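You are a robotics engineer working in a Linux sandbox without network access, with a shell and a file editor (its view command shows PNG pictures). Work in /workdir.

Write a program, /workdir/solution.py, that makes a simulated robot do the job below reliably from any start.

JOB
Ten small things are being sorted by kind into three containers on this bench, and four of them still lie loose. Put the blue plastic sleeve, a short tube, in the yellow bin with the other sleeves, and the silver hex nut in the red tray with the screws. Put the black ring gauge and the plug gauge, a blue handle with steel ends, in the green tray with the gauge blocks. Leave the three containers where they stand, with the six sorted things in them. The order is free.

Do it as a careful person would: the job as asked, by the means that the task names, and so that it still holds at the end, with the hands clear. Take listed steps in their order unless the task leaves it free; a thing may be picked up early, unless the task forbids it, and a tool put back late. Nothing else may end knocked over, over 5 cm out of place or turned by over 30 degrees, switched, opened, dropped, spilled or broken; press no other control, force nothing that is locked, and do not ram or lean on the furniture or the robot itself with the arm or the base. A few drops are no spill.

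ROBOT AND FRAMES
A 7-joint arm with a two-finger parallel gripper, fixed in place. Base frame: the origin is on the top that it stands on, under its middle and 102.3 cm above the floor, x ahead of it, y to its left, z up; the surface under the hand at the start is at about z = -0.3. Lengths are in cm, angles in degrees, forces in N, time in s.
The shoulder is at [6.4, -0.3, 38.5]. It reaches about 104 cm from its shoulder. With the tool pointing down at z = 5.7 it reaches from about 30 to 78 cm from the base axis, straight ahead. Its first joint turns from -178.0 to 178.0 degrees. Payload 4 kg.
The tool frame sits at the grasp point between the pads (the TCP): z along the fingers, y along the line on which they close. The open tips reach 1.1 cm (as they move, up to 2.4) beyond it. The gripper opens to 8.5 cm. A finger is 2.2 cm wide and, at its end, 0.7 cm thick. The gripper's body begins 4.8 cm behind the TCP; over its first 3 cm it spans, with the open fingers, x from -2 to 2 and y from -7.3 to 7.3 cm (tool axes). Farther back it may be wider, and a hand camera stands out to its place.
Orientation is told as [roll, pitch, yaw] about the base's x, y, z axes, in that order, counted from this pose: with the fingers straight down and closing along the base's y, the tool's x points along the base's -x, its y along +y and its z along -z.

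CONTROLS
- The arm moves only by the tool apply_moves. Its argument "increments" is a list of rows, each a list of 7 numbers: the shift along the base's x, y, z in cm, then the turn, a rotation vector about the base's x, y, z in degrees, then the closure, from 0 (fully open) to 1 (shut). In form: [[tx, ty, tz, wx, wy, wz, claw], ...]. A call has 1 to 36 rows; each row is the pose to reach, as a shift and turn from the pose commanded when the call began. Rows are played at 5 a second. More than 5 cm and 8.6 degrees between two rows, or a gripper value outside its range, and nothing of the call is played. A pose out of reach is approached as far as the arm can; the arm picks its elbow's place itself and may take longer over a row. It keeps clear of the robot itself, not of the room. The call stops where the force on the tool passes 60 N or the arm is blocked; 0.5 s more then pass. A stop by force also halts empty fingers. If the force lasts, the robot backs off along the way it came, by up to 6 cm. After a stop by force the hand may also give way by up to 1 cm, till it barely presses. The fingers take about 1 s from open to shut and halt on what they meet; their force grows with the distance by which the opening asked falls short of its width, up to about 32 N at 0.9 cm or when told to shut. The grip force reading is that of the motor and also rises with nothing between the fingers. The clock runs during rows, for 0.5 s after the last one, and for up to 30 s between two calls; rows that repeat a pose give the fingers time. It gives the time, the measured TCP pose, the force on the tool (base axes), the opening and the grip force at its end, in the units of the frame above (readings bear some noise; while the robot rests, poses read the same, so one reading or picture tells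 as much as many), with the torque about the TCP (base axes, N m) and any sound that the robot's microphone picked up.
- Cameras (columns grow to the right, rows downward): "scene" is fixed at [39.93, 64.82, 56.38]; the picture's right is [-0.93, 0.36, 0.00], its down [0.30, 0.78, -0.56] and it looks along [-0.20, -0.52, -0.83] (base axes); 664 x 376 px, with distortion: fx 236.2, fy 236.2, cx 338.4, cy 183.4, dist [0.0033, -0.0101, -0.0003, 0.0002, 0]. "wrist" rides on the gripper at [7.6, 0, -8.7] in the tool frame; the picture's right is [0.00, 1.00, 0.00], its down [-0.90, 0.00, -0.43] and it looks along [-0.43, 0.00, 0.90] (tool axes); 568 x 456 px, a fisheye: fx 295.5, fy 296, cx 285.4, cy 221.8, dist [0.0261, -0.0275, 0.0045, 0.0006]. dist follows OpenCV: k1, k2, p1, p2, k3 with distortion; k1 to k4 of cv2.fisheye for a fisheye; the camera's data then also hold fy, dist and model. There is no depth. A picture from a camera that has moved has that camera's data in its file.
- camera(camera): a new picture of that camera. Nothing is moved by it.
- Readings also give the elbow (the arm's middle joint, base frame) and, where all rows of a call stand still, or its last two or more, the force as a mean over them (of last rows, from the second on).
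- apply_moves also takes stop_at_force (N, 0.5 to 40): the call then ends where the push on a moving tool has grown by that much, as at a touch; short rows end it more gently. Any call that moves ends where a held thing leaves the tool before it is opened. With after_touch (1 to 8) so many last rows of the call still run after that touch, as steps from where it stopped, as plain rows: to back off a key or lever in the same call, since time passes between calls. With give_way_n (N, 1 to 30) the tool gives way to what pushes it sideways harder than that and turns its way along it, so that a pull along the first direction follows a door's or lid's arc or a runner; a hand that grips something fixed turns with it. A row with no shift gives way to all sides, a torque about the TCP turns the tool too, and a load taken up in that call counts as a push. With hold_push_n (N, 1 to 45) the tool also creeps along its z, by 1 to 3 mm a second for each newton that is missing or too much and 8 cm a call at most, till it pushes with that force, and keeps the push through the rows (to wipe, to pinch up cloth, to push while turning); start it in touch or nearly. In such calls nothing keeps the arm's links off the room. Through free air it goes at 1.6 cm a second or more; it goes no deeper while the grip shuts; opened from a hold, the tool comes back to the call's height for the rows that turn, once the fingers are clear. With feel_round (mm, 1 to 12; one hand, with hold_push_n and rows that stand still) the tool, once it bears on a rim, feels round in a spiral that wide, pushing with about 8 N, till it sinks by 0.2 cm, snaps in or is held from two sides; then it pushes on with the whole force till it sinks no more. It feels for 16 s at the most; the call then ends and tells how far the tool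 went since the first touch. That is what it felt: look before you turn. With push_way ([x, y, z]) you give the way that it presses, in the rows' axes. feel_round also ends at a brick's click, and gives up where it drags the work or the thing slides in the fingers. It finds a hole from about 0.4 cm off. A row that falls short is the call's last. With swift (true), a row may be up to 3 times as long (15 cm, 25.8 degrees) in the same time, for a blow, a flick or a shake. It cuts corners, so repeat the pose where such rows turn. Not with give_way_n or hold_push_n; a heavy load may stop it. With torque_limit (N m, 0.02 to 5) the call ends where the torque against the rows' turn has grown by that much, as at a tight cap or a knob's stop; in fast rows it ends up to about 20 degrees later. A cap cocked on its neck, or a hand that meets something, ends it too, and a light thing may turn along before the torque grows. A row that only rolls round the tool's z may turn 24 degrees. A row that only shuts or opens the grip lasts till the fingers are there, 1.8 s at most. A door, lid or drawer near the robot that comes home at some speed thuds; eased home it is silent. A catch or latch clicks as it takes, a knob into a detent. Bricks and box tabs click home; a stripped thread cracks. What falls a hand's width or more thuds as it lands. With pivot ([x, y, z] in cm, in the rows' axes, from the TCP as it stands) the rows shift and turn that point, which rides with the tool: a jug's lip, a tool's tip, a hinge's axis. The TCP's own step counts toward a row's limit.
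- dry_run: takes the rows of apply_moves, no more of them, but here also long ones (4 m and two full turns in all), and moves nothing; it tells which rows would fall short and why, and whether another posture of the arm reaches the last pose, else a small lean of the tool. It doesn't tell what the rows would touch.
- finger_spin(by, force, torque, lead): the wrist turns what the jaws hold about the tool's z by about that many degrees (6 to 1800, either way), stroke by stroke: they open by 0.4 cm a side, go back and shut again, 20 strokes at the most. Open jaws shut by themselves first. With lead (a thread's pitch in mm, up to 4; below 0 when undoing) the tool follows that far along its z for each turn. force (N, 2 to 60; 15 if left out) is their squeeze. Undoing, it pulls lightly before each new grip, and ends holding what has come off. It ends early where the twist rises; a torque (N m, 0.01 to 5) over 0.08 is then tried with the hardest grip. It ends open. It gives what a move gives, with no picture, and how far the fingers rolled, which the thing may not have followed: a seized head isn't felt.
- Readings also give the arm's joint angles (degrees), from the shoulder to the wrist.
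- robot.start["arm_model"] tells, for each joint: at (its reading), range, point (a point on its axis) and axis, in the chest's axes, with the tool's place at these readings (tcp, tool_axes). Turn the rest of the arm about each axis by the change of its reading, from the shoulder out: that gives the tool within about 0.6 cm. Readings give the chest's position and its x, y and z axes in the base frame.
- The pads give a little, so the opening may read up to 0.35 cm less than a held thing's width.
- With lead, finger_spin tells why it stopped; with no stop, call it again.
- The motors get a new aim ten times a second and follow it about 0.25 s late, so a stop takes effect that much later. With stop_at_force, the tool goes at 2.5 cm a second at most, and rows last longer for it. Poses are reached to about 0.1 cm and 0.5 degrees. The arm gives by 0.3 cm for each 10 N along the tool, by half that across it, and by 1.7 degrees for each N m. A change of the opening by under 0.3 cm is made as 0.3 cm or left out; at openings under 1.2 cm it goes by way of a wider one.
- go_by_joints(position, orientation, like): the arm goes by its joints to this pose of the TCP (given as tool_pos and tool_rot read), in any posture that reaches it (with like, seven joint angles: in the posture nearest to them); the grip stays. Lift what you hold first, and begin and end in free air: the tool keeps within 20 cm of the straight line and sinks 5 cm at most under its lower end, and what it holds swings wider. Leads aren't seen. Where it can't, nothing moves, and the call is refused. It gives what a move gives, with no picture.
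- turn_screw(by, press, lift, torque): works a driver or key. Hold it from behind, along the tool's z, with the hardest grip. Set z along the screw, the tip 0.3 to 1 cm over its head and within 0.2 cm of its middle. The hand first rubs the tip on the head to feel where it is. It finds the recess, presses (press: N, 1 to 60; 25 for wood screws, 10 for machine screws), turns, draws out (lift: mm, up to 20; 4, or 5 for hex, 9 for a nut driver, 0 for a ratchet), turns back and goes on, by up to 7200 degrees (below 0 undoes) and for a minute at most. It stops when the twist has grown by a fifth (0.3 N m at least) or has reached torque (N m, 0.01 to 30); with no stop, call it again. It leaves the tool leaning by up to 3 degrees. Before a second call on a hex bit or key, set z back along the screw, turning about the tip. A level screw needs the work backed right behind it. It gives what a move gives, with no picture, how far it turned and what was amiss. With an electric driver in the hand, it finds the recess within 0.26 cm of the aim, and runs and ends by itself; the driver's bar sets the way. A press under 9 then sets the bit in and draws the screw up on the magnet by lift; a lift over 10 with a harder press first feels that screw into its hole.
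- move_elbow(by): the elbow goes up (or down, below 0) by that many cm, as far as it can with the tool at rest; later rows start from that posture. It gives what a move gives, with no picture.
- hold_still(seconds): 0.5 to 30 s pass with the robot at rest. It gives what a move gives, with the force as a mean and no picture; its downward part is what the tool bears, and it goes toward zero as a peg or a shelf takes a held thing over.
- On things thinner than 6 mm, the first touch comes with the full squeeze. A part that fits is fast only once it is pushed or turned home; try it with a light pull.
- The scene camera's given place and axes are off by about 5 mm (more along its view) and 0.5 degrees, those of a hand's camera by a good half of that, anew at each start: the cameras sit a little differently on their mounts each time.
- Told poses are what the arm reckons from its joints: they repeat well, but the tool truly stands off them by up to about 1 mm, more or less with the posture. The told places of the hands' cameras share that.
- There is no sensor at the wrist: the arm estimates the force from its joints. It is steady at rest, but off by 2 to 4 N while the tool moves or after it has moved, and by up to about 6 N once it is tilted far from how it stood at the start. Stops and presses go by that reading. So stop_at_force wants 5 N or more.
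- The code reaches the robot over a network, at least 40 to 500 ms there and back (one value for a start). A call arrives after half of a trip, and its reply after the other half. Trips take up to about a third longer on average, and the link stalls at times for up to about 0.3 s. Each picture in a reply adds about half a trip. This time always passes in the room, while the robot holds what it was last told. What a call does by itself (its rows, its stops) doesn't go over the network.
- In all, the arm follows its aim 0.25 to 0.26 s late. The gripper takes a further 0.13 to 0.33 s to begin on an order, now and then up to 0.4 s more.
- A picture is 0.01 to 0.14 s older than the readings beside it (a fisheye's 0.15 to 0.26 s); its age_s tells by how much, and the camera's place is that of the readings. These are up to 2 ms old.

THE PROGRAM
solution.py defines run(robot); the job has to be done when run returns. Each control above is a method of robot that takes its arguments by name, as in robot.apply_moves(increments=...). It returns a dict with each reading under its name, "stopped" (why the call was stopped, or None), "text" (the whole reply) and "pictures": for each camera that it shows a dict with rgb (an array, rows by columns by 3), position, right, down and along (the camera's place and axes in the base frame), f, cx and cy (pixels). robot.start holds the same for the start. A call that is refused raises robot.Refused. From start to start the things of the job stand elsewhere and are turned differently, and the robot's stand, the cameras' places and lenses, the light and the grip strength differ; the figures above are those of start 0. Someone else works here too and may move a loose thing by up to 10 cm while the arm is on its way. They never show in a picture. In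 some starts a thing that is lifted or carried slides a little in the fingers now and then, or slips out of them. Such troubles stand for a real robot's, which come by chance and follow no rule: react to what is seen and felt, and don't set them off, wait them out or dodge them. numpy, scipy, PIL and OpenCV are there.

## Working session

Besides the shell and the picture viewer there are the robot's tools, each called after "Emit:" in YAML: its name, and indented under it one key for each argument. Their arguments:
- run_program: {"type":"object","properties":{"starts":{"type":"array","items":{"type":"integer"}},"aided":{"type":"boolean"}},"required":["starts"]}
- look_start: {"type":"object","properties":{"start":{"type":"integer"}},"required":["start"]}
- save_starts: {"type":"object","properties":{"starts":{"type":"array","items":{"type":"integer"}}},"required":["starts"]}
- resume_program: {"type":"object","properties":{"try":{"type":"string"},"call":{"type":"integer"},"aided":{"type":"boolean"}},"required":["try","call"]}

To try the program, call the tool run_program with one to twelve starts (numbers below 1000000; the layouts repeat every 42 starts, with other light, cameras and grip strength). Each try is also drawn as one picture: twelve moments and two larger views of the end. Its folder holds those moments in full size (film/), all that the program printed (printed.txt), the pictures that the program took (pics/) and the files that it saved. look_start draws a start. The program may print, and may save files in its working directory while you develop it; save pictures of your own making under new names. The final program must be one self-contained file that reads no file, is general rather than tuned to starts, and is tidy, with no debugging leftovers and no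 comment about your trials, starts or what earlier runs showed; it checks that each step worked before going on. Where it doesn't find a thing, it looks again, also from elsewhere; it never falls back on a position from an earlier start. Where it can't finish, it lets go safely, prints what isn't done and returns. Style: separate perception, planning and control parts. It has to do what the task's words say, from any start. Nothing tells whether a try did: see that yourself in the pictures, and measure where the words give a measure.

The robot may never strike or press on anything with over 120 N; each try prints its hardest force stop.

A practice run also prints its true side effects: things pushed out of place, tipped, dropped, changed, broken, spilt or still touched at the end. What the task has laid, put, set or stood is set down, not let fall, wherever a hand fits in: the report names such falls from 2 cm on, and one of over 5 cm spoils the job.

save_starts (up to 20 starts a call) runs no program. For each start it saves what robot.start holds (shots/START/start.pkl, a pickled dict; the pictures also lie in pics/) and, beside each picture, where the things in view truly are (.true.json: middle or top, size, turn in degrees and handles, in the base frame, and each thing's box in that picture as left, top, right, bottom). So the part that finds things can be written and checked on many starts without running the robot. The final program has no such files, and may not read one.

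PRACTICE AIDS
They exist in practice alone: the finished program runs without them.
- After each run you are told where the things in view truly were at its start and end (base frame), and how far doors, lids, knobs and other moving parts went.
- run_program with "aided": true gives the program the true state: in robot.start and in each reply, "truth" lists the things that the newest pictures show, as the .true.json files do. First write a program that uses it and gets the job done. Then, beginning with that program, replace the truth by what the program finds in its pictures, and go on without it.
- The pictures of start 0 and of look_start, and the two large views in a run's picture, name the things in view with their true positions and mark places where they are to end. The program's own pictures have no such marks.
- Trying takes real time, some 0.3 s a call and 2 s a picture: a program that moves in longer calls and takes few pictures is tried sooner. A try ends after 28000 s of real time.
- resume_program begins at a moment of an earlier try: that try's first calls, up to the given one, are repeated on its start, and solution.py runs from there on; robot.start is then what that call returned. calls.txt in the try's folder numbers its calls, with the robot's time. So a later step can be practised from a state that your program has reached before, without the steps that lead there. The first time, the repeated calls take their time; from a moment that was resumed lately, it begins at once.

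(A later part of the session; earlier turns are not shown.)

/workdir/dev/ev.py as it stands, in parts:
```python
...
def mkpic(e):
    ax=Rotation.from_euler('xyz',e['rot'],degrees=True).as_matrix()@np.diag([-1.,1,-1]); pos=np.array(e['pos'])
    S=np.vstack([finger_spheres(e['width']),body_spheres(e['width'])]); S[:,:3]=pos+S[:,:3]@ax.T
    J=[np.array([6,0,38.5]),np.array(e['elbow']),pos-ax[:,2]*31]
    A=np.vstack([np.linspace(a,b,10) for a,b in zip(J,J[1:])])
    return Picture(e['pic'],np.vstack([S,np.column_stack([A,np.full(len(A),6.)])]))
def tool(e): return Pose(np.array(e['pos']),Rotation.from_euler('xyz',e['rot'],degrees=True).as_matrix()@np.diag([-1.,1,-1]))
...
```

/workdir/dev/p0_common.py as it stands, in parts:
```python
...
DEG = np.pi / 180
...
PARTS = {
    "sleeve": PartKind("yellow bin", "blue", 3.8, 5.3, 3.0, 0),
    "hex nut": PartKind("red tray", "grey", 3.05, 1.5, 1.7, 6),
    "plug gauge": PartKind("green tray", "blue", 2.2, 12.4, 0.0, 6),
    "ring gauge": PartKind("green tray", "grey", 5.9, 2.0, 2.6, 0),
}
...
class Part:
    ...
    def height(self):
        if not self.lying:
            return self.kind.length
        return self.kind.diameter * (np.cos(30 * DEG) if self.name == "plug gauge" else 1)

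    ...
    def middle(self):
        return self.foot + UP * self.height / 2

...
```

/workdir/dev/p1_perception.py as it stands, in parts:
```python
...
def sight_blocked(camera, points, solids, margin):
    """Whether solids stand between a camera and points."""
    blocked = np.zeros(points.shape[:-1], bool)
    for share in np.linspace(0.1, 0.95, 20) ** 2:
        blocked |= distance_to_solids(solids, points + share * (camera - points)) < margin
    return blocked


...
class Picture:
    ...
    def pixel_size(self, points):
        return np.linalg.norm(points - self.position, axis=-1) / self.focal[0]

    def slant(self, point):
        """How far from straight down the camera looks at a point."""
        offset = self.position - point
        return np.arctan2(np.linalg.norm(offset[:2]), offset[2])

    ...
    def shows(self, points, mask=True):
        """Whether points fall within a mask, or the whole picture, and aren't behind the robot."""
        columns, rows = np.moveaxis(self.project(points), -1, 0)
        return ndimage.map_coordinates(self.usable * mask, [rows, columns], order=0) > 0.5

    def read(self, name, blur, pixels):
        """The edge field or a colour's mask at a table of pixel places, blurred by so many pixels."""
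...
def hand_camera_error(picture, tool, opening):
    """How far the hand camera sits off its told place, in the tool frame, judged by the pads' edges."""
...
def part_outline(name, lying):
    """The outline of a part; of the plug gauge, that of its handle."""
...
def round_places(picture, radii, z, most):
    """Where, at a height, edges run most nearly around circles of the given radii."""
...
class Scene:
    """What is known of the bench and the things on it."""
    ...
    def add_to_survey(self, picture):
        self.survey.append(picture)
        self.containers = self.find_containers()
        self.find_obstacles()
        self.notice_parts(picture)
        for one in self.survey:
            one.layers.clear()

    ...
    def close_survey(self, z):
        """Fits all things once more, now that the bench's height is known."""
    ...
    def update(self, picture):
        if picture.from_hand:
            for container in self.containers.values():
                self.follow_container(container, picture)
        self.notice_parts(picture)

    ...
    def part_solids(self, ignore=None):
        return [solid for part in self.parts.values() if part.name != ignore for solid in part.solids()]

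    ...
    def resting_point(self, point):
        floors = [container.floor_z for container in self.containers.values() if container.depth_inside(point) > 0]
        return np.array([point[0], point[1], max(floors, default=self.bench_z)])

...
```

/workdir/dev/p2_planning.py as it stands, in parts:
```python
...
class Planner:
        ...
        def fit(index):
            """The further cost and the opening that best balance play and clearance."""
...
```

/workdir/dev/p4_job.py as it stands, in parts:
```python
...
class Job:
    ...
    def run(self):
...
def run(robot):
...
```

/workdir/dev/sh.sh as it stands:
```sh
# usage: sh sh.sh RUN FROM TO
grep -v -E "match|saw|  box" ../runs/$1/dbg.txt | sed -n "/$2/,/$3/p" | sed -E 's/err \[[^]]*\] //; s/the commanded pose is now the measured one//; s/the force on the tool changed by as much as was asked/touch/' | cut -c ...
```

```bash
cd /workdir/runs && for r in 012_start*; do echo == $r; grep -E "TESTDROP|ERR|FAILED|again|INSPECT|END" $r/dbg.txt | awk '/TESTDROP/{n=0} {if(n++<5 || /INSPECT|END/)print}' | cut -c1-110; done
```

```text
== 012_start61
ERR sleeve [-0.17  0.07 -0.03] 0 False 0 perch 0.0
   again [1.] 0.88 [0.15 0.07 0.  ] 0
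ERR sleeve [-0.06  0.08 -0.03] 0 False 0 perch 0.0
FAILED TESTDROP sleeve -0.9
FAILED sleeve test drop
ERR sleeve [-0.21 -0.03 -0.08] 90 True 90 perch 0.0
   again [1.] 0.75 [0.22 0.15 0.  ] 2
ERR sleeve [-0.06  0.01 -0.08] 90 True 90 perch 0.0
FAILED TESTDROP plug gauge 2.8
FAILED plug gauge test drop
ERR plug gauge [-0.12  0.13 -0.03] 0 True 60 perch 0.0
ERR ring gauge [-0.16  0.07 -0.08] 0 False 0 perch 0.0
   again [1.] 0.8 [0.   0.08 0.  ] 0
FAILED TESTDROP ring gauge 0.9
FAILED ring gauge test drop
ERR ring gauge [-0.19  0.13 -0.64] 0 False 0 perch 1.3
   again [1.] 0.76 [0.25 0.07 0.  ] 0
ERR ring gauge [ 0.01  0.12 -0.64] 0 False 0 perch 1.3
INSPECT []
END t 367.3 cpu 40 pics 40 MB 256
== 012_start84
ERR sleeve [-0.07  0.1  -0.01] 0 False 0 perch 0.0
   again [1.] 0.05 [-0.67 -1.    0.  ] 0
FAILED sleeve it no longer lies where it was seen
ERR sleeve [-0.11  0.08 -0.01] 0 False 0 perch 0.0
   again [1.] 0.95 [0.08 0.   0.  ] 0
FAILED TESTDROP sleeve -0.1
FAILED sleeve test drop
ERR sleeve [-0.05 -0.02 -0.06] 90 True 90 perch 0.0
ERR hex nut [ 0.05  0.16 -0.01] -5 False 0 perch 0.0
   again [1.] 0.86 [0.07 0.08 0.  ] 6
FAILED TESTDROP hex nut -0.2
FAILED hex nut test drop
ERR hex nut [-0.13  0.04 -0.21] -2 False 0 perch 2.2
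   again [1.] 0.86 [ 0.07 -0.11  0.  ] 2
ERR hex nut [-0.1  -0.07 -0.21] -2 False 0 perch 2.2
FAILED TESTDROP plug gauge 1.9
FAILED plug gauge test drop
ERR plug gauge [-0.14  0.   -0.17] -1 True 17 perch 1.2
   again [1.] 0.45 [-0.57  0.08  0.  ] 4
ERR plug gauge [-0.43  0.02 -0.17] -1 True 17 perch 1.2
FAILED TESTDROP ring gauge -1.4
FAILED ring gauge test drop
ERR ring gauge [ 0.64  0.11 -0.04] 0 False 38 perch 1.6
   again [1.] 0.45 [-0.97  0.    0.  ] 0
FAILED ring gauge it no longer lies where it was seen
INSPECT ['ring gauge']
INSPECT ['ring gauge']
INSPECT ['ring gauge']
END t 518.1 cpu 88 pics 74 MB 329
== 012_start86
ERR sleeve [ 0.06 -0.11  0.01] 0 False 0 perch 0.0
   again [1.] 0.89 [0.08 0.07 0.  ] 0
ERR sleeve [ 0.11 -0.03  0.01] 0 False 0 perch 0.0
FAILED TESTDROP sleeve -1.6
FAILED sleeve test drop
ERR sleeve [ 0.06 -0.03  0.01] 0 False 0 perch 0.0
   again [1.] 0.84 [0.08 0.   0.  ] 0
ERR sleeve [ 0.11 -0.01  0.01] 0 False 0 perch 0.0
FAILED TESTDROP hex nut -1.2
FAILED hex nut test drop
ERR hex nut [-0.12 -0.17  0.01] -1 False 180 perch 0.0
   again [1.] 0.86 [ 0.26 -0.08  0.  ] 2
ERR hex nut [ 0.06 -0.17  0.01] -1 False 180 perch 0.0
FAILED TESTDROP plug gauge 0.8
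FAILED plug gauge test drop
ERR plug gauge [ 0.07 -0.28 -0.01] 1 True 72 perch 1.3
   again [1.] 0.78 [-0.07  0.07  0.  ] 2
ERR plug gauge [-0.01 -0.24 -0.01] 1 True 72 perch 1.3
INSPECT []
END t 322.2 cpu 37 pics 39 MB 315
== 012_start87
ERR sleeve [-0.12 -0.02 -0.08] 0 False 0 perch 0.0
   again [1.] 0.97 [0.07 0.07 0.  ] 0
ERR sleeve [-0.08  0.01 -0.08] 0 False 0 perch 0.0
FAILED TESTDROP sleeve -1.5
FAILED sleeve test drop
ERR sleeve [-0.05 -0.06 -0.08] 0 False 0 perch 0.0
   again [1.] 0.95 [0.08 0.08 0.  ] 0
ERR sleeve [-0.02 -0.   -0.08] 0 False 0 perch 0.0
FAILED TESTDROP hex nut 0.4
FAILED hex nut test drop
FAILED hex nut there is no clear way for the hand
FAILED hex nut it wasn't found
ERR plug gauge [-0.05  0.04 -0.08] 0 True 0 perch 0.0
FAILED TESTDROP ring gauge -1.5
FAILED ring gauge test drop
ERR ring gauge [-0.    0.02 -0.09] 0 False 39 perch 1.5
   again [1.] 0.35 [-0.15 -0.08  0.  ] 0
FAILED ring gauge it no longer lies where it was seen
INSPECT ['hex nut', 'ring gauge']
INSPECT ['hex nut', 'ring gauge']
INSPECT ['hex nut', 'ring gauge']
END t 783.1 cpu 156 pics 125 MB 309
== 012_start96
ERR sleeve [ 0.1   0.03 -0.05] 0 False 0 perch 0.0
   again [1.] 0.96 [0.   0.07 0.  ] 0
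ERR sleeve [ 0.08  0.09 -0.05] 0 False 0 perch 0.0
FAILED TESTDROP sleeve -1.3
FAILED sleeve test drop
ERR sleeve [ 0.04  0.06 -0.1 ] 90 True 90 perch 0.0
   again [1.] 0.88 [0.   0.07 0.  ] 0
ERR sleeve [ 0.02  0.1  -0.1 ] 90 True 90 perch 0.0
FAILED TESTDROP hex nut -0.1
FAILED hex nut test drop
FAILED hex nut it wasn't found
ERR plug gauge [ 0.06 -0.14 -0.05] 0 True 0 perch 0.0
   again [1.] 0.82 [0.22 0.11 0.  ] 0
FAILED TESTDROP plug gauge 1.1
FAILED plug gauge test drop
ERR plug gauge [-0.04  0.02 -0.06] 2 True 62 perch 0.8
   again [1.] 0.68 [-0.74  0.67  0.  ] -9
FAILED plug gauge it no longer lies where it was seen
FAILED TESTDROP ring gauge 1.3
FAILED ring gauge test drop
ERR ring gauge [ 0.16 -0.04 -0.11] 0 False 24 perch 1.1
   again [1.] 0.61 [0.08 0.26 0.  ] 0
ERR ring gauge [ 0.15  0.14 -0.11] 0 False 24 perch 1.1
INSPECT ['hex nut', 'plug gauge']
INSPECT ['hex nut', 'plug gauge']
INSPECT ['hex nut', 'plug gauge']
END t 1397.3 cpu 306 pics 210 MB 390
== 012_start97
ERR sleeve [ 0.14 -0.07  0.01] 0 False 0 perch 0.0
   again [1.] 0.06 [0.33 1.   0.  ] 0
FAILED sleeve it no longer lies where it was seen
ERR sleeve [0.15 0.12 0.01] 0 False 0 perch 0.0
   again [1.] 0.89 [ 0.   -0.25  0.  ] 0
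FAILED TESTDROP sleeve 0.1
FAILED sleeve test drop
ERR sleeve [ 0.13 -0.16 -0.04] 89 True 90 perch 0.0
ERR hex nut [ 0.05 -0.12  0.01] -1 False 0 perch 0.0
   again [1.] 0.82 [ 0.26 -0.08  0.  ] 3
FAILED TESTDROP hex nut -1.9
FAILED hex nut test drop
ERR hex nut [ 0.36 -0.   -0.89] 8 False 51 perch 0.0
   again [1.] 0.73 [-0.11  0.22  0.  ] -3
ERR hex nut [ 0.22  0.2  -0.89] 8 False 51 perch 0.0
FAILED TESTDROP plug gauge 1.0
FAILED plug gauge test drop
ERR plug gauge [ 0.18 -0.1   0.01] 0 True 180 perch 0.0
ERR ring gauge [ 0.21  0.06 -0.04] 0 False 0 perch 0.0
   again [1.] 0.54 [0.03 0.07 0.  ] 0
FAILED TESTDROP ring gauge -0.1
FAILED ring gauge test drop
ERR ring gauge [ 0.2  -0.16 -0.05] 0 False 0 perch 2.4
   again [1.] 0.63 [-0.25 -0.26  0.  ] 0
ERR ring gauge [-0.05 -0.3  -0.05] 0 False 0 perch 2.4
INSPECT []
END t 248.6 cpu 40 pics 35 MB 274
```

```bash
cd /workdir/dev && cat ds.py ev.py t12.py | head -90
```

```text
import json,glob,os,numpy as np,cv2
from cam import loadpic,proj
from tr import load,truth
DEG=np.pi/180
def rz(a): return np.array([[np.cos(a),-np.sin(a),0],[np.sin(a),np.cos(a),0],[0,0,1]])
L={'yellow bin':(28.05,-6.95,10),'red tray':(27.95,23.05,0),'green tray':(0,0,0)}
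N={'yellow parts bin':'yellow bin','reject tray':'red tray','pass tray':'green tray'}
def layout(T):
    out={}
    for t in T:
        if t['name'] in N and 'top' in t:
            n=N[t['name']]; z=t['top'][2]-(.4 if 'bin' in n else .5)
            out[n]=(np.array([*t['top'][:2],z]),(t['yaw']-(90 if 'bin' in n else 0))*DEG)
            a=(t['yaw']-L[n][2])*DEG; o=out[n][0]-rz(a)@[L[n][0],L[n][1],0]
    if not out: return None
    for k,(x,y,w) in L.items(): out.setdefault(k,(o+rz(a)@[x,y,0],a+(w-90)*DEG if w else a))
    out['frame']=(o,a); out['bottle']=(o+rz(a)@[58.1,-16.8,0],a)
    return out
def parts(T,lay):
    o,a=lay['frame']; P={}
    for t in T:
        n={'protective sleeve':'sleeve'}.get(t['name'],t['name'])
        if n in('sleeve','hex nut','ring gauge','plug gauge'):
            l=(np.array(t['centre'])-o)@rz(a)
            if n=='sleeve' and min(np.hypot(l[0]-26.8,l[1]),np.hypot(l[0]-29.3,l[1]+13.8))<1.5: continue
            P[n]=t
    return P
def starts(rng=range(30)):
    for s in rng:
        d=load(s); T=truth(s); lay=layout(T); P=parts(T,lay)
        for c in('scene','wrist'):
            yield dict(id=f's{s}_{c}',run=f's{s}',tag='start',cam=c,pic=d['pictures'][c],lay=lay,parts=P,z=lay['frame'][0][2],width=d['width'],pos=d['tool_pos'],rot=d['tool_rot'],elbow=d['elbow'])
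def run(r):
    D='/workdir/runs/'+r
    if not os.path.exists(D+'/log.json'): return
    LG=json.load(open(D+'/log.json')); fs=sorted(glob.glob(D+'/pics/*.png'),key=lambda f:(int(os.path.basename(f).split('_')[0]),f))[2:]
    lay=layout([t for l in LG for t in l['truth']]); P={}
    if lay is None: return
    for l in LG[::-1]: P.update(parts(l['truth'],lay))
    for l,f in zip(LG,fs):
        P={**P,**parts(l['truth'],lay)}
        yield dict(id=r+'/'+os.path.basename(f)[:-4],run=r,tag=l['tag'],cam=l['cam'],pic=loadpic(f[:-4]),lay=lay,parts=P,z=lay['frame'][0][2],width=l['width'],pos=l['pos'],rot=l['rot'],elbow=l['elbow'])
def runs(pat='*'):
    for r in sorted(glob.glob('/workdir/runs/'+pat)): yield from run(os.path.basename(r))
import sys,time,itertools
import ds
src=''.join(open(f).read() for f in('p0_common.py','p1_perception.py','dbg.py')); exec(compile(src,'src','exec'))
def mkpic(e):
    ax=Rotation.from_euler('xyz',e['rot'],degrees=True).as_matrix()@np.diag([-1.,1,-1]); pos=np.array(e['pos'])
    S=np.vstack([finger_spheres(e['width']),body_spheres(e['width'])]); S[:,:3]=pos+S[:,:3]@ax.T
    J=[np.array([6,0,38.5]),np.array(e['elbow']),pos-ax[:,2]*31]
    A=np.vstack([np.linspace(a,b,10) for a,b in zip(J,J[1:])])
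    return Picture(e['pic'],np.vstack([S,np.column_stack([A,np.full(len(A),6.)])]))
def tool(e): return Pose(np.array(e['pos']),Rotation.from_euler('xyz',e['rot'],degrees=True).as_matrix()@np.diag([-1.,1,-1]))
def report(sc,e):
    o,a=e['lay']['frame']; L=lambda q:'(%.1f %.1f y%.0f %.1fx%.1f)'%(*((np.array([q.x,q.y,0])-o)@turn('z',a))[:2],wrap(q.yaw-a,np.pi)/DEG,2*q.half_x,2*q.half_y)
    for n,c in sc.containers.items(): print('  ',n,(c.foot-e['lay'][n][0])[:2].round(2),round(wrap(c.yaw-e['lay'][n][1],np.pi)/DEG,1),*map(L,c.contents))
    print('   clutter',*map(L,sc.clutter))
    print('   parts',*['%s %.1f/%.2f'%(s.part.name[:4],np.linalg.norm((s.part.foot-e['parts'][s.part.name]['centre'])[:2]),s.certainty) for s in sc.sightings])
exec(open('ev.py').read())
import faulthandler,resource; faulthandler.enable(); faulthandler.dump_traceback_later(100,exit=True)
log=lambda *a:0
E=list(ds.run('011_start61')); err=hand_camera_error(mkpic(E[1]),tool(E[1]),E[1]['width']); sc=Scene()
for k,e in enumerate(E):
    if e['cam']=='wrist': e['pic']['position']=e['pic']['position']+tool(e).axes@err
    t=time.time()
    if k<9: sc.add_to_survey(mkpic(e))
    if k==8: sc.close_survey(-.55); log=print
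    if k>8: sc.update(mkpic(e))
    print(k,round(time.time()-t,1),resource.getrusage(0).ru_maxrss//1024)
```

```bash
cd /workdir/dev && cat > t13.py <<'EOF'
exec(open('ev.py').read())
log=lambda *a:0
for r in ('012_start87','012_start96'):
    E=list(ds.run(r)); err=hand_camera_error(mkpic(E[1]),tool(E[1]),E[1]['width']); n=0
    for k,e in enumerate(E):
        t=e['parts'].get('hex nut')
        if e['cam']!='wrist' or not t or abs(t['tilt']-90)>20: continue
        e['pic']['position']=e['pic']['position']+tool(e).axes@err
        P=mkpic(e); c=np.array(t['centre']); foot=np.array([c[0],c[1],e['z']+.5])
        if not P.shows(c[None])[0] or P.pixel_size(c)>.2: continue
        f,y,s=part_outline('hex nut',True).fit([P],foot,1.0)
        f2,y2,s2=part_outline('hex nut',False).fit([P],foot,1.0)
        kind=PARTS['hex nut']; radii=np.array([kind.diameter,kind.bore])*.46
        def rank(radii):
            pl=round_places(P,radii,e['z']+2.0,40); d=[np.linalg.norm((p-c)[:2]) for p in pl]
            return (int(np.argmin(d)),round(min(d),1)) if d else None
        print(r,k,c,'px %.2f slant %.0f'%(P.pixel_size(c),P.slant(c)/DEG),(f-foot)[:2].round(2),round(y/DEG),t['yaw'],'%.2f flat %.2f'%(s,s2),rank(radii),rank([.75,1.4]),rank([.75]))
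        n+=1
        if n>7: break
EOF
python t13.py
```

```text
012_start87 14 [31.8 38.1  1.4] px 0.08 slant 4 [-0.01 -0.04] 53 -39.0 0.55 flat 0.32 (12, np.float64(0.4)) (11, np.float64(0.2)) (0, np.float64(0.7))
012_start87 16 [31.8 38.1  1.4] px 0.14 slant 8 [-0.42  0.08] 49 -39.0 0.65 flat 0.42 (5, np.float64(0.3)) (5, np.float64(0.3)) (0, np.float64(0.3))
012_start87 17 [31.8 38.1  1.4] px 0.17 slant 35 [-0.6   0.64] 33 -39.0 0.51 flat 0.41 (0, np.float64(0.2)) (0, np.float64(0.2)) (0, np.float64(0.0))
012_start87 18 [31.8 38.1  1.4] px 0.13 slant 10 [-0.4  -0.11] 53 -39.0 0.67 flat 0.39 (10, np.float64(0.5)) (10, np.float64(0.5)) (3, np.float64(0.5))
012_start87 19 [31.8 38.1  1.4] px 0.16 slant 22 [ 0.4  -0.07] 53 -39.0 0.52 flat 0.42 (4, np.float64(0.3)) (4, np.float64(0.3)) (2, np.float64(0.9))
012_start87 21 [31.8 38.1  1.4] px 0.17 slant 31 [-0.4  -0.07] 56 -39.0 0.56 flat 0.36 (0, np.float64(0.0)) (0, np.float64(0.0)) (0, np.float64(0.3))
012_start87 27 [31.8 38.1  1.4] px 0.15 slant 10 [-0.18 -0.15] 53 -39.0 0.68 flat 0.41 (5, np.float64(0.4)) (5, np.float64(0.4)) (0, np.float64(0.7))
012_start87 34 [31.8 38.1  1.4] px 0.17 slant 31 [-0.35 -0.11] 48 -39.0 0.53 flat 0.39 (0, np.float64(0.3)) (0, np.float64(0.3)) (0, np.float64(0.2))
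012_start96 16 [37.  22.2  1.6] px 0.08 slant 5 [-0.01 -0.07] 38 -51.0 0.57 flat 0.28 (10, np.float64(0.3)) (9, np.float64(0.3)) (3, np.float64(0.6))
012_start96 18 [37.  22.2  1.6] px 0.15 slant 7 [0. 0.] 40 -51.0 0.67 flat 0.40 (6, np.float64(0.4)) (6, np.float64(0.3)) (1, np.float64(0.7))
012_start96 19 [37.  22.2  1.6] px 0.15 slant 17 [0.33 0.07] 40 -51.0 0.62 flat 0.48 (10, np.float64(0.3)) (10, np.float64(0.3)) (13, np.float64(0.5))
012_start96 20 [37.  22.2  1.6] px 0.14 slant 29 [-0.33  0.33] 41 -51.0 0.71 flat 0.33 (1, np.float64(0.3)) (1, np.float64(0.3)) (0, np.float64(0.1))
012_start96 21 [37.  22.2  1.6] px 0.19 slant 39 [0.   0.42] 13 -51.0 0.44 flat 0.40 (0, np.float64(0.3)) (0, np.float64(0.3)) (0, np.float64(0.6))
012_start96 22 [37.  22.2  1.6] px 0.18 slant 37 [0.08 0.4 ] 46 -51.0 0.46 flat 0.45 (0, np.float64(0.5)) (0, np.float64(0.5)) (0, np.float64(0.6))
012_start96 23 [37.  22.2  1.6] px 0.16 slant 43 [ 0.7  -0.25] 53 -51.0 0.59 flat 0.45 (5, np.float64(0.2)) (5, np.float64(0.2)) (3, np.float64(0.2))
012_start96 24 [37.  22.2  1.6] px 0.20 slant 42 [0.18 0.9 ] 20 -51.0 0.45 flat 0.38 (1, np.float64(0.6)) (1, np.float64(0.6)) (1, np.float64(0.8))
```

```bash
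cd /workdir/dev && sed -i 's/return self.kind.diameter \* (np.cos(30 \* DEG) if self.name == "plug gauge" else 1)/return self.kind.diameter * (np.cos(30 * DEG) if self.kind.sides else 1)/' p0_common.py && cat > t14.py <<'EOF'
exec(open('ev.py').read())
log=lambda *a:0
for r in sys.argv[1:]:
    E=list(ds.run(r))[:36]; err=hand_camera_error(mkpic(E[1]),tool(E[1]),E[1]['width']); sc=Scene(); closed=False; FP=[]; TP=[]
    for k,e in enumerate(E):
        if e['cam']=='wrist': e['pic']['position']=e['pic']['position']+tool(e).axes@err
        P=mkpic(e)
        if not closed and e['tag']!='near': sc.add_to_survey(P); continue
        if not closed: sc.close_survey(e['z']); closed=True
        if e['tag']=='hover' or e['cam']!='wrist': continue
        sc.update(P)
        for name in ('hex nut','ring gauge'):
          kind=PARTS[name]; c=np.array(e['parts'][name]['centre'])
          for place in round_places(P,[kind.length/2],sc.bench_z+kind.diameter*.8,5):
            f,y,s=part_outline(name,True).fit([P],sc.resting_point(place),1.5); part=Part(name,f,y,True)
            others = sc.clutter + sc.part_solids(name) + sum((c.contents for c in sc.containers.values()), [])
            s-=.3*sight_blocked(P.position, part.middle[None], others, 0.3)[0]
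            d=np.linalg.norm((f-c)[:2])
            if d<1.5 and abs(e['parts'][name]['tilt']-90)<10: TP.append(round(float(s),2))
            elif d>2 and s>.45: FP.append((k,name[:3],f[:2].round(0).tolist(),round(float(s),2),round(float(P.pixel_size(f)),2)))
    print(r,'TP',TP,'\n  FP',FP)
EOF
python t14.py 012_start87 012_start96 011_start62 011_start64 010_start55
```

```text
012_start87 TP [0.59, 0.67, 0.5, 0.67, 0.52, 0.57, 0.4, 0.68, 0.44, 0.43, 0.43, 0.55, 0.49] 
  FP [(8, 'rin', [35.0, 39.0], 0.61, 0.11), (9, 'hex', [54.0, 28.0], 0.48, 0.09), (16, 'rin', [51.0, -9.0], 0.62, 0.22), (17, 'hex', [72.0, -39.0], 0.48, 0.25), (20, 'rin', [-59.0, -39.0], 0.54, 0.42), (26, 'rin', [50.0, -9.0], 0.53, 0.22), (31, 'rin', [61.0, 5.0], 0.58, 0.15), (33, 'hex', [-0.0, -25.0], 0.54, 0.19), (33, 'rin', [-2.0, -23.0], 0.69, 0.18)]
012_start96 TP [0.61, 0.68, 0.71, 0.44, 0.55, 0.59, 0.45, 0.4, 0.11] 
  FP [(11, 'hex', [50.0, -6.0], 0.58, 0.09), (11, 'rin', [48.0, -6.0], 0.45, 0.09), (23, 'rin', [34.0, 25.0], 0.58, 0.16), (27, 'hex', [99.0, 17.0], 0.55, 0.23), (27, 'rin', [95.0, 14.0], 0.63, 0.22), (28, 'hex', [-18.0, -13.0], 0.59, 0.15), (29, 'hex', [33.0, -16.0], 0.58, 0.12), (29, 'hex', [14.0, -30.0], 0.46, 0.08), (29, 'rin', [30.0, -19.0], 0.55, 0.11), (29, 'rin', [20.0, -27.0], 0.56, 0.09), (31, 'hex', [18.0, -28.0], 0.65, 0.08), (33, 'rin', [18.0, -26.0], 0.59, 0.09), (33, 'rin', [17.0, -25.0], 0.55, 0.09), (35, 'rin', [16.0, -24.0], 0.55, 0.09), (35, 'rin', [18.0, -26.0], 0.58, 0.09)]
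011_start62 TP [] 
  FP [(8, 'hex', [52.0, 3.0], 0.51, 0.15), (14, 'hex', [97.0, 68.0], 0.46, 0.14), (16, 'hex', [84.0, 9.0], 0.46, 0.08), (16, 'rin', [95.0, 36.0], 0.5, 0.14), (17, 'rin', [86.0, 60.0], 0.52, 0.12), (21, 'hex', [81.0, 32.0], 0.46, 0.09), (23, 'rin', [83.0, 62.0], 0.48, 0.13), (26, 'hex', [74.0, 51.0], 0.6, 0.21), (28, 'hex', [63.0, 48.0], 0.49, 0.26)]
011_start64 TP [] 
  FP [(8, 'hex', [22.0, -24.0], 0.51, 0.09), (8, 'rin', [22.0, -26.0], 0.5, 0.09), (8, 'rin', [46.0, 1.0], 0.49, 0.16), (16, 'hex', [80.0, -24.0], 0.56, 0.12), (16, 'hex', [72.0, -47.0], 0.49, 0.09)]
010_start55 TP [] 
  FP [(10, 'rin', [20.0, -31.0], 0.54, 0.12), (10, 'rin', [26.0, -25.0], 0.61, 0.1), (12, 'hex', [18.0, -34.0], 0.48, 0.11), (12, 'rin', [20.0, -31.0], 0.48, 0.11), (15, 'hex', [76.0, -28.0], 0.68, 0.09), (15, 'hex', [102.0, -12.0], 0.45, 0.14), (15, 'rin', [77.0, -28.0], 0.56, 0.09), (17, 'hex', [76.0, -18.0], 0.52, 0.11), (17, 'hex', [64.0, -37.0], 0.49, 0.09), (20, 'rin', [69.0, -45.0], 0.6, 0.09), (21, 'hex', [30.0, -2.0], 0.47, 0.23)]
```

```bash
cd /workdir/dev && grep -v -E "match|saw|  box" ../runs/012_start87/dbg.txt | grep -B4 -m1 "no clear way" | cut -c1-200; echo; sh sh.sh 012_start61 "PLAN hex" "TESTDROP hex" | head -30; grep -E "FAILED|PLAN hex" ../runs/012_start61/dbg.txt | cut -c1-200
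```

```text
SEARCH hex nut [66.   6.   0.3]
   mv t=174.4 n=12 [59.26, 5.33, 34.94] err [ 0.09  0.05 -0.06] F [-1.0, 0.5, -0.5] w 8.52/8.50 ff 0 [9, 30, 5, 78, -3, 68, 2]  
   PIC 24 wrist
SEARCH hex nut [-12.   18.    0.3]
FAILED hex nut there is no clear way for the hand

PLAN hex nut [10.0, 15.0, 0.0, 0.0, 0.0, 5.4, 0.3]  place 0.04 [43.8 38.4 -0.1]
   mv t=135.4 n=2 [9.05, 34.1, 12.84] F [-0.7, -0.6, 0.9] w 5.43/5.45 ff 0 [55, 38, -13, 141, 58, -17, -2]  
   mv t=137.1 n=5 [8.07, 35.49, 11.54] F [-1.3, -2.2, 1.2] w 5.43/5.45 ff 0 [48, 43, -29, 134, 51, -1, -24]  
   elbow [15.2 24.4 71.6] [25.29, 20.7, 69.7] [20.52, 22.39, 71.11] 139.4 [58.3, 39.5, -14.6, 134.5, 84.9, -10.7, -58.3] [8.08, 35.45, 11.54]
   mv t=141.4 n=6 [7.1, 37.07, 10.06] F [-1.9, 0.8, 0.1] w 5.43/5.45 ff 0 [79, 41, 7, 128, 108, -24, -116]  
   mv t=143.2 n=6 [6.08, 38.77, 8.69] F [-0.4, -1.2, -0.3] w 5.43/5.45 ff 0 [92, 45, 20, 120, 117, -34, -159]  
   mv t=144.8 n=6 [5.37, 39.71, 7.78] F [1.2, -3.2, 1.4] w 5.43/5.45 ff 0 [109, 55, 44, 116, 109, -53, -176]  ["out of reach, approached as far as the arm can: row 4 (row
   elbow [11.6 30.  67.4] [-4.49, 32.9, 62.5] [-4.4, 32.9, 62.49] 145.8 [108.8, 54.5, 43.9, 115.7, 109.4, -53.2, -175.5] [5.37, 39.67, 7.78]
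   PIC 16 wrist
   again [1.] 0.79 [0.33 0.15 0.  ] 4
ERR hex nut [ 0.01  0.1  -0.03] 0 False 0 perch 0.0
FAILED hex nut a move was refused: row 1 steps farther than a row can; nothing moved
   mv t=147.0 n=5 [5.33, 39.7, 8.08] F [0.4, -0.5, 1.8] w 5.43/5.45 ff 0 [110, 55, 45, 116, 109, -54, -176]  ["out of reach, approached as far as the arm can: row 1 (row 
LOOK hex nut [ 4.4 40.2 -0.6] True 0.88
   mv t=148.7 n=5 [6.4, 38.27, 9.33] F [-1.3, 0.2, 0.7] w 5.43/5.45 ff 0 [105, 49, 42, 123, 104, -48, -138]  
   elbow [12.7 27.8 69.4] [-1.7, 31.31, 65.49] [8.0, 28.9, 69.01] 150.5 [87.1, 43.3, 15.0, 122.5, 116.4, -29.8, -148.8] [6.32, 38.19, 9.3]
   mv t=152.4 n=6 [7.46, 36.64, 10.78] F [-0.2, 0.6, 0.0] w 5.43/5.45 ff 0 [72, 40, 0, 130, 106, -19, -104]  
   mv t=154.3 n=6 [8.46, 35.01, 12.06] F [-0.7, -2.4, -0.8] w 5.43/5.45 ff 0 [38, 47, -42, 136, 112, 10, -73]  
   elbow [15.5 23.7 72. ] [30.41, 18.09, 67.61] [27.1, 19.2, 69.39] 157.0 [43.7, 43.2, -33.5, 136.1, 152.0, 3.9, -113.9] [8.43, 35.01, 12.06]
   mv t=158.4 n=4 [9.11, 34.05, 12.84] F [-0.3, 0.0, -1.1] w 5.43/5.45 ff 0 [37, 44, -38, 140, 161, 10, -103]  
   elbow [16.8 22.7 72.3] [29.71, 16.8, 68.89] [29.7, 16.9, 68.91] 159.4 [36.8, 44.2, -38.4, 140.2, 161.4, 9.6, -103.3] [9.11, 34.06, 12.83]
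   mv t=161.0 n=2 [9.11, 34.05, 12.83] F [-0.3, -0.1, -1.0] w 8.51/8.50 ff 0 [37, 44, -38, 140, 161, 10, -103]  
   PIC 17 wrist
ERR hex nut [-0.13 -0.01 -0.03] 0 False 0 perch 0.0
PLAN hex nut [120.0, -25.0, 0.0, 0.0, 0.0, 5.4, 0.3]  place 0.03 [44.6 39.1 -0.1]
   mv t=163.5 n=2 [9.05, 33.98, 12.84] F [-0.4, -1.2, 0.6] w 5.43/5.45 ff 0 [37, 44, -38, 140, 161, 10, -103]  
   mv t=164.9 n=4 [5.09, 39.26, 7.21] F [0.5, -0.7, 1.0] w 5.43/5.45 ff 0 [51, 57, -38, 136, 150, 26, -100]  
   elbow [12.  30.6 66.7] [28.51, 26.8, 61.8] [23.62, 28.09, 64.4] 166.8 [59.0, 52.4, -26.9, 136.0, 171.5, 22.7, -124.4] [5.03, 39.22, 7.2]
   PIC 18 wrist
   again [1.] 0.95 [0.   0.15 0.  ] -4
FAILED TESTDROP sleeve -0.9
FAILED sleeve test drop
PLAN hex nut [10.0, 15.0, 0.0, 0.0, 0.0, 5.4, 0.3]  place 0.04 [43.8 38.4 -0.1]
FAILED hex nut a move was refused: row 1 steps farther than a row can; nothing moved
PLAN hex nut [120.0, -25.0, 0.0, 0.0, 0.0, 5.4, 0.3]  place 0.03 [44.6 39.1 -0.1]
FAILED hex nut the move was stopped: stopped in row 4: the held thing left the tool; the commanded pose is now the measured one
PLAN hex nut [120.0, -20.0, 0.0, 0.0, 0.0, 5.4, 0.2]  place 0.11 [41.7 36.3 -0.1]
FAILED plug gauge the fingers shut to 0.8 cm, not to its width
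FAILED plug gauge it didn't come up with the hand
FAILED TESTDROP plug gauge 2.8
FAILED plug gauge test drop
FAILED ring gauge it didn't come up with the hand
FAILED TESTDROP ring gauge 0.9
FAILED ring gauge test drop
```

```bash
cd /workdir/dev && sh sh.sh 012_start61 "PIC 18" "TESTDROP ring" | cut -c1-150 | grep -v -E "elbow|LOOK|PIC" | grep -B6 -A1 FAILED | sed -E 's/F \[[^]]*\] //' | head -60; cat ../runs/012_start61/printed.txt | head -20; ls ../runs/012_start61
```

```text
   again [1.] 0.95 [0.   0.15 0.  ] -4
ERR hex nut [-0.1   0.09 -0.03] 0 False 0 perch 0.0
   mv t=169.9 n=11 [4.89, 39.76, 2.28] w 5.43/5.45 ff 0 [52, 67, -36, 134, 158, 33, -103] G 
   mv t=171.1 n=3 [4.76, 39.8, 2.26] w 3.08/1.65 ff 28 [51, 67, -37, 134, 155, 34, -101]  
   mv t=172.4 n=3 [4.94, 39.39, 5.25] w 3.08/1.65 ff 28 [51, 62, -38, 135, 153, 30, -101]  
   mv t=173.9 n=16 [14.04, 36.79, 5.22] w 1.65/1.65 ff 0 [38, 64, -40, 140, 152, 40, -110]  ['stopped in row 4: the held thing lef
FAILED hex nut the move was stopped: stopped in row 4: the held thing left the tool; 
   mv t=175.3 n=4 [14.03, 36.76, 9.19] w 1.65/1.65 ff 0 [38, 55, -42, 141, 147, 34, -109]  
--
   mv t=238.3 n=6 [35.22, 85.45, 8.99] w 5.92/5.94 ff 0 [67, 79, -10, 43, 14, 13, 21]  
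   mv t=239.7 n=4 [35.32, 87.44, 7.73] w 5.92/5.94 ff 0 [67, 83, -11, 41, 21, 4, 31]  
   again [1.] 0.96 [ 0.   -0.07  0.  ] 0
ERR plug gauge [-0.09  0.26 -0.03] 0 True 0 perch 0.0
   mv t=243.1 n=12 [37.43, 89.75, 3.21] w 5.92/5.94 ff 0 [66, 96, -24, 18, 23, 15, 43] G 
   mv t=248.0 n=12 [37.86, 90.21, 3.2] w 0.84/0.80 ff 0 [66, 99, -26, 13, 22, 17, 46]  ['stopped in row 12: the held thing left the
FAILED plug gauge the fingers shut to 0.8 cm, not to its width
   mv t=249.5 n=4 [37.88, 90.19, 7.25] w 0.84/0.80 ff 0 [66, 92, -23, 22, 23, 15, 41]  
--
   mv t=259.5 n=7 [36.77, 87.79, 7.37] w 5.32/5.32 ff 0 [67, 84, -7, 43, 20, -4, 12]  
   again [1.] 0.95 [0.08 0.25 0.  ] 0
ERR plug gauge [-0.06  0.21 -0.03] 0 True 60 perch 0.0
   mv t=262.8 n=12 [38.53, 90.67, 2.58] w 5.32/5.32 ff 0 [66, 100, -27, 14, 27, 10, 27] G 
   mv t=267.2 n=12 [38.82, 90.94, 2.56] w 1.96/0.80 ff 28 [66, 102, -34, 10, 25, 12, 35]  
   mv t=268.6 n=4 [37.54, 88.95, 5.15] w 1.76/0.80 ff 1 [66, 90, -13, 34, 24, 0, 15]  
FAILED plug gauge it didn't come up with the hand
   mv t=269.3 n=4 [37.54, 89.0, 5.43] w 0.84/0.80 ff 0 [66, 90, -13, 34, 24, 0, 15]  ['stopped in row 1: the held thing left the t
--
   again [1.] 0.85 [ 0.08 -0.07  0.  ] 0
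ERR plug gauge [-0.08  0.12 -0.03] 0 True 60 perch 0.0
   mv t=282.0 n=12 [40.11, 88.27, 2.0] w 5.19/5.13 ff 0 [65, 99, -24, 12, 13, 21, 15] G 
   mv t=283.7 n=3 [40.14, 88.22, 1.95] w 2.20/0.80 ff 28 [64, 98, -23, 14, 13, 19, 13]  
   mv t=285.2 n=4 [39.82, 86.97, 5.03] w 2.20/0.80 ff 28 [62, 90, -19, 29, 14, 13, 9]  
   mv t=287.1 n=6 [44.36, 76.77, 6.48] w 2.20/0.80 ff 28 [60, 75, -6, 61, 10, -6, -2]  
FAILED TESTDROP plug gauge 2.8
   mv t=288.8 n=2 [44.35, 76.76, 6.4] w 4.20/4.20 ff 0 [60, 76, -6, 61, 10, -6, -2]  
FAILED plug gauge test drop
   mv t=290.2 n=4 [44.32, 76.77, 10.49] w 4.20/4.20 ff 0 [59, 71, -6, 63, 10, -4, -2]  
--
   mv t=300.3 n=5 [32.5, 79.89, 7.49] w 8.47/8.30 ff 0 [69, 78, -10, 34, 14, 41, 14]  
   again [1.] 0.8 [0.   0.08 0.  ] 0
ERR ring gauge [-0.16  0.11 -0.08] 0 False 0 perch 0.0
   mv t=303.4 n=11 [33.34, 80.49, 2.29] w 8.47/8.30 ff 0 [70, 86, -10, 26, 14, 42, 16] G 
   mv t=304.9 n=3 [33.48, 80.46, 2.62] w 5.96/4.50 ff 28 [70, 86, -10, 26, 14, 42, 16]  
   mv t=306.5 n=3 [32.8, 80.2, 5.35] w 4.49/4.50 ff 0 [69, 81, -10, 32, 14, 41, 15]  ['stopped in row 3: the held thing left the too
FAILED ring gauge it didn't come up with the hand
   mv t=307.9 n=4 [32.8, 80.21, 9.37] w 4.49/4.50 ff 0 [69, 78, -10, 33, 14, 43, 15]  
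--
   again [1.] 0.81 [0.   0.07 0.  ] 0
ERR ring gauge [-0.17  0.21 -0.08] 0 False 0 perch 0.0
   mv t=319.1 n=11 [33.05, 80.56, 2.35] w 8.47/8.30 ff 0 [71, 80, -5, 47, 25, 18, -8] G 
   mv t=320.3 n=3 [33.05, 80.66, 2.66] w 6.01/4.50 ff 28 [71, 80, -6, 46, 25, 20, -8]  
   mv t=321.6 n=3 [32.21, 79.89, 5.08] w 6.01/4.50 ff 28 [72, 76, -5, 51, 25, 19, -9]  
   mv t=323.7 n=7 [41.47, 76.97, 6.96] w 6.01/4.50 ff 28 [54, 78, -25, 45, 27, 26, 20]  
FAILED TESTDROP ring gauge 0.9
The sleeve: test drop.
The hex nut: a move was refused: row 1 steps farther than a row can; nothing moved.
The hex nut: the move was stopped: stopped in row 4: the held thing left the tool; the commanded pose is now the measured one.
The plug gauge: the fingers shut to 0.8 cm, not to its width.
The plug gauge: it didn't come up with the hand.
The plug gauge: test drop.
The ring gauge: it didn't come up with the hand.
The ring gauge: test drop.
calls.txt
dbg.txt
film
film.png
log.json
pics
printed.txt
solution.py
```

```bash
cd /workdir/dev && grep -E "PLAN|SCENE" ../runs/012_start61/dbg.txt | cut -c1-150; grep -h -E "PLAN" ../runs/01[01]_start*/dbg.txt | awk -F'[][,]' '{ if ($4+0!=0 || $5+0!=0 || $8+0>2) print }' | cut -c1-100; grep -c FAILED ../runs/01[01]_start*/dbg.txt | sed 's/..\/runs\///; s/\/dbg.txt//' | tr '\n' ' '; grep -h FAILED ../runs/01[01]_start*/dbg.txt | cut -c1-80 | sort | uniq -c
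```

```text
SCENE z -0.58 bottles (-4.0 47.4 y47 12.2x6.4) tall (-27.5 15.3 y40 14.7x9.7) true [([-3.8, 47.5, 13.0], -136.0, -0.5)]
SCENE yellow bin [24.4 61.3 -0.6] 144 (7.3 -0.3 y-90 5.0x4.8) (-7.3 -0.3 y0 4.8x4.6)
SCENE red tray [45.3 39.8 -0.6] 44 (5.7 -3.6 y-90 2.8x3.0) (4.8 3.8 y86 4.9x3.0)
SCENE green tray [49.5 75.8 -0.6] 44 (8.1 -3.0 y-90 3.2x4.2) (8.1 3.0 y0 4.2x1.6)
PLAN sleeve [60.0, 15.0, 0.0, 0.0, 0.0, 6.2, 0.2]  place 1.08 [23.8 60.5 -0.2]
PLAN sleeve [270.0, 0.0, 0.0, 0.0, 0.0, 7.7, 0.1]  place 3.48 [24.4 61.3 -0.2]
PLAN hex nut [10.0, 15.0, 0.0, 0.0, 0.0, 5.4, 0.3]  place 0.04 [43.8 38.4 -0.1]
PLAN hex nut [120.0, -25.0, 0.0, 0.0, 0.0, 5.4, 0.3]  place 0.03 [44.6 39.1 -0.1]
PLAN hex nut [120.0, -20.0, 0.0, 0.0, 0.0, 5.4, 0.2]  place 0.11 [41.7 36.3 -0.1]
PLAN plug gauge [0.0, -45.0, -30.0, -28.0, 0.0, 5.9, 6.9] DRAG place 7.61 [38.5 89.3 -0.6]
PLAN plug gauge [0.0, -55.0, -20.0, -21.0, 0.0, 5.3, 5.6]  place 2.84 [49.5 71.6 -0.1]
PLAN plug gauge [0.0, -50.0, 0.0, -7.0, 0.0, 5.1, 2.3]  place 2.53 [46.  75.2 -0.1]
PLAN ring gauge [90.0, -25.0, -10.0, 0.0, 0.0, 8.3, 2.0]  place 0.84 [49.5 71.6 -0.1]
PLAN ring gauge [80.0, -35.0, -10.0, 0.0, 0.0, 8.3, 2.3]  place 0.39 [50.9 74.4 -0.1]
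PLAN ring gauge [60.0, -30.0, -10.0, 0.0, 0.0, 8.3, 3.8]  place 0.72 [49.5 71.6 -0.1]
PLAN plug gauge [180.0, -15.0, -10.0, 0.0, 0.0, 3.5, 0.6]  place 2.23 [ 62.5 -35.3   0.4]
PLAN plug gauge [0.0, -40.0, -20.0, -7.0, 0.0, 4.0, 2.3]  place 2.54 [83.1  6.5  0.1]
PLAN ring gauge [30.0, -60.0, -10.0, 0.0, 0.0, 8.3, 4.3]  place 3.58 [83.8 12.6  0.1]
PLAN ring gauge [30.0, -45.0, -10.0, 0.0, 0.0, 8.3, 3.2]  place 2.05 [83.8 12.6  0.1]
PLAN plug gauge [180.0, -40.0, 30.0, 14.0, 1.0, 4.5, 4.4] DRAG place 4.33 [ 79.5 -41.8  -0.4]
PLAN plug gauge [0.0, -15.0, -20.0, -14.0, 0.0, 4.3, 2.3]  place 2.39 [ 68.8 -47.8   0.4]
PLAN plug gauge [0.0, -50.0, -30.0, -14.0, -1.0, 4.6, 4.6] DRAG place 3.28 [82.4 43.9 -0.1]
PLAN plug gauge [180.0, -55.0, -10.0, 35.0, 2.4, 6.7, 8.4] DRAG place 3.52 [83.3 42.6 -1. ]
PLAN plug gauge [0.0, -35.0, 0.0, -7.0, -1.0, 5.1, 1.6]  place 2.4 [81.4 25.4 -0.5]
PLAN plug gauge [0.0, -40.0, -30.0, -28.0, 0.0, 5.9, 5.4] DRAG place 1.84 [82.1 33.8 -0.9]
PLAN plug gauge [0.0, -50.0, -20.0, -21.0, 0.0, 5.3, 5.4]  place 5.55 [93.3 17.6 -0.4]
010_start43:1 010_start54:1 010_start55:1 010_start56:0 010_start57:0 010_start58:0 010_start59:1 010_start60:0 011_start61:0 011_start62:3 011_start63:4 011_start64:0 011_start65:0 011_start67:1 011_start68:0 011_start69:2 011_start70:3 011_start71:2       1 FAILED hex nut it didn't come up with the hand
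      1 FAILED hex nut it no longer lies where it was seen
      1 FAILED hex nut the move was stopped: stopped in row 5: the held thing left the t
      1 FAILED hex nut the move was stopped: stopped in row 6: the held thing left the t
      1 FAILED plug gauge it no longer lies where it was seen
      1 FAILED plug gauge the fingers shut to 1.1 cm, not to its width
      3 FAILED plug gauge the hand can't get at it
      1 FAILED plug gauge the move was stopped: stopped in row 6: the held thing left th
      2 FAILED ring gauge it didn't come up with the hand
      1 FAILED ring gauge it no longer lies where it was seen
      1 FAILED ring gauge the move was stopped: stopped in row 6: the held thing left th
      3 FAILED sleeve it no longer lies where it was seen
      1 FAILED sleeve the move was stopped: stopped in row 1: the held thing left the to
      1 FAILED sleeve the move was stopped: stopped in row 5: the held thing left the to
```

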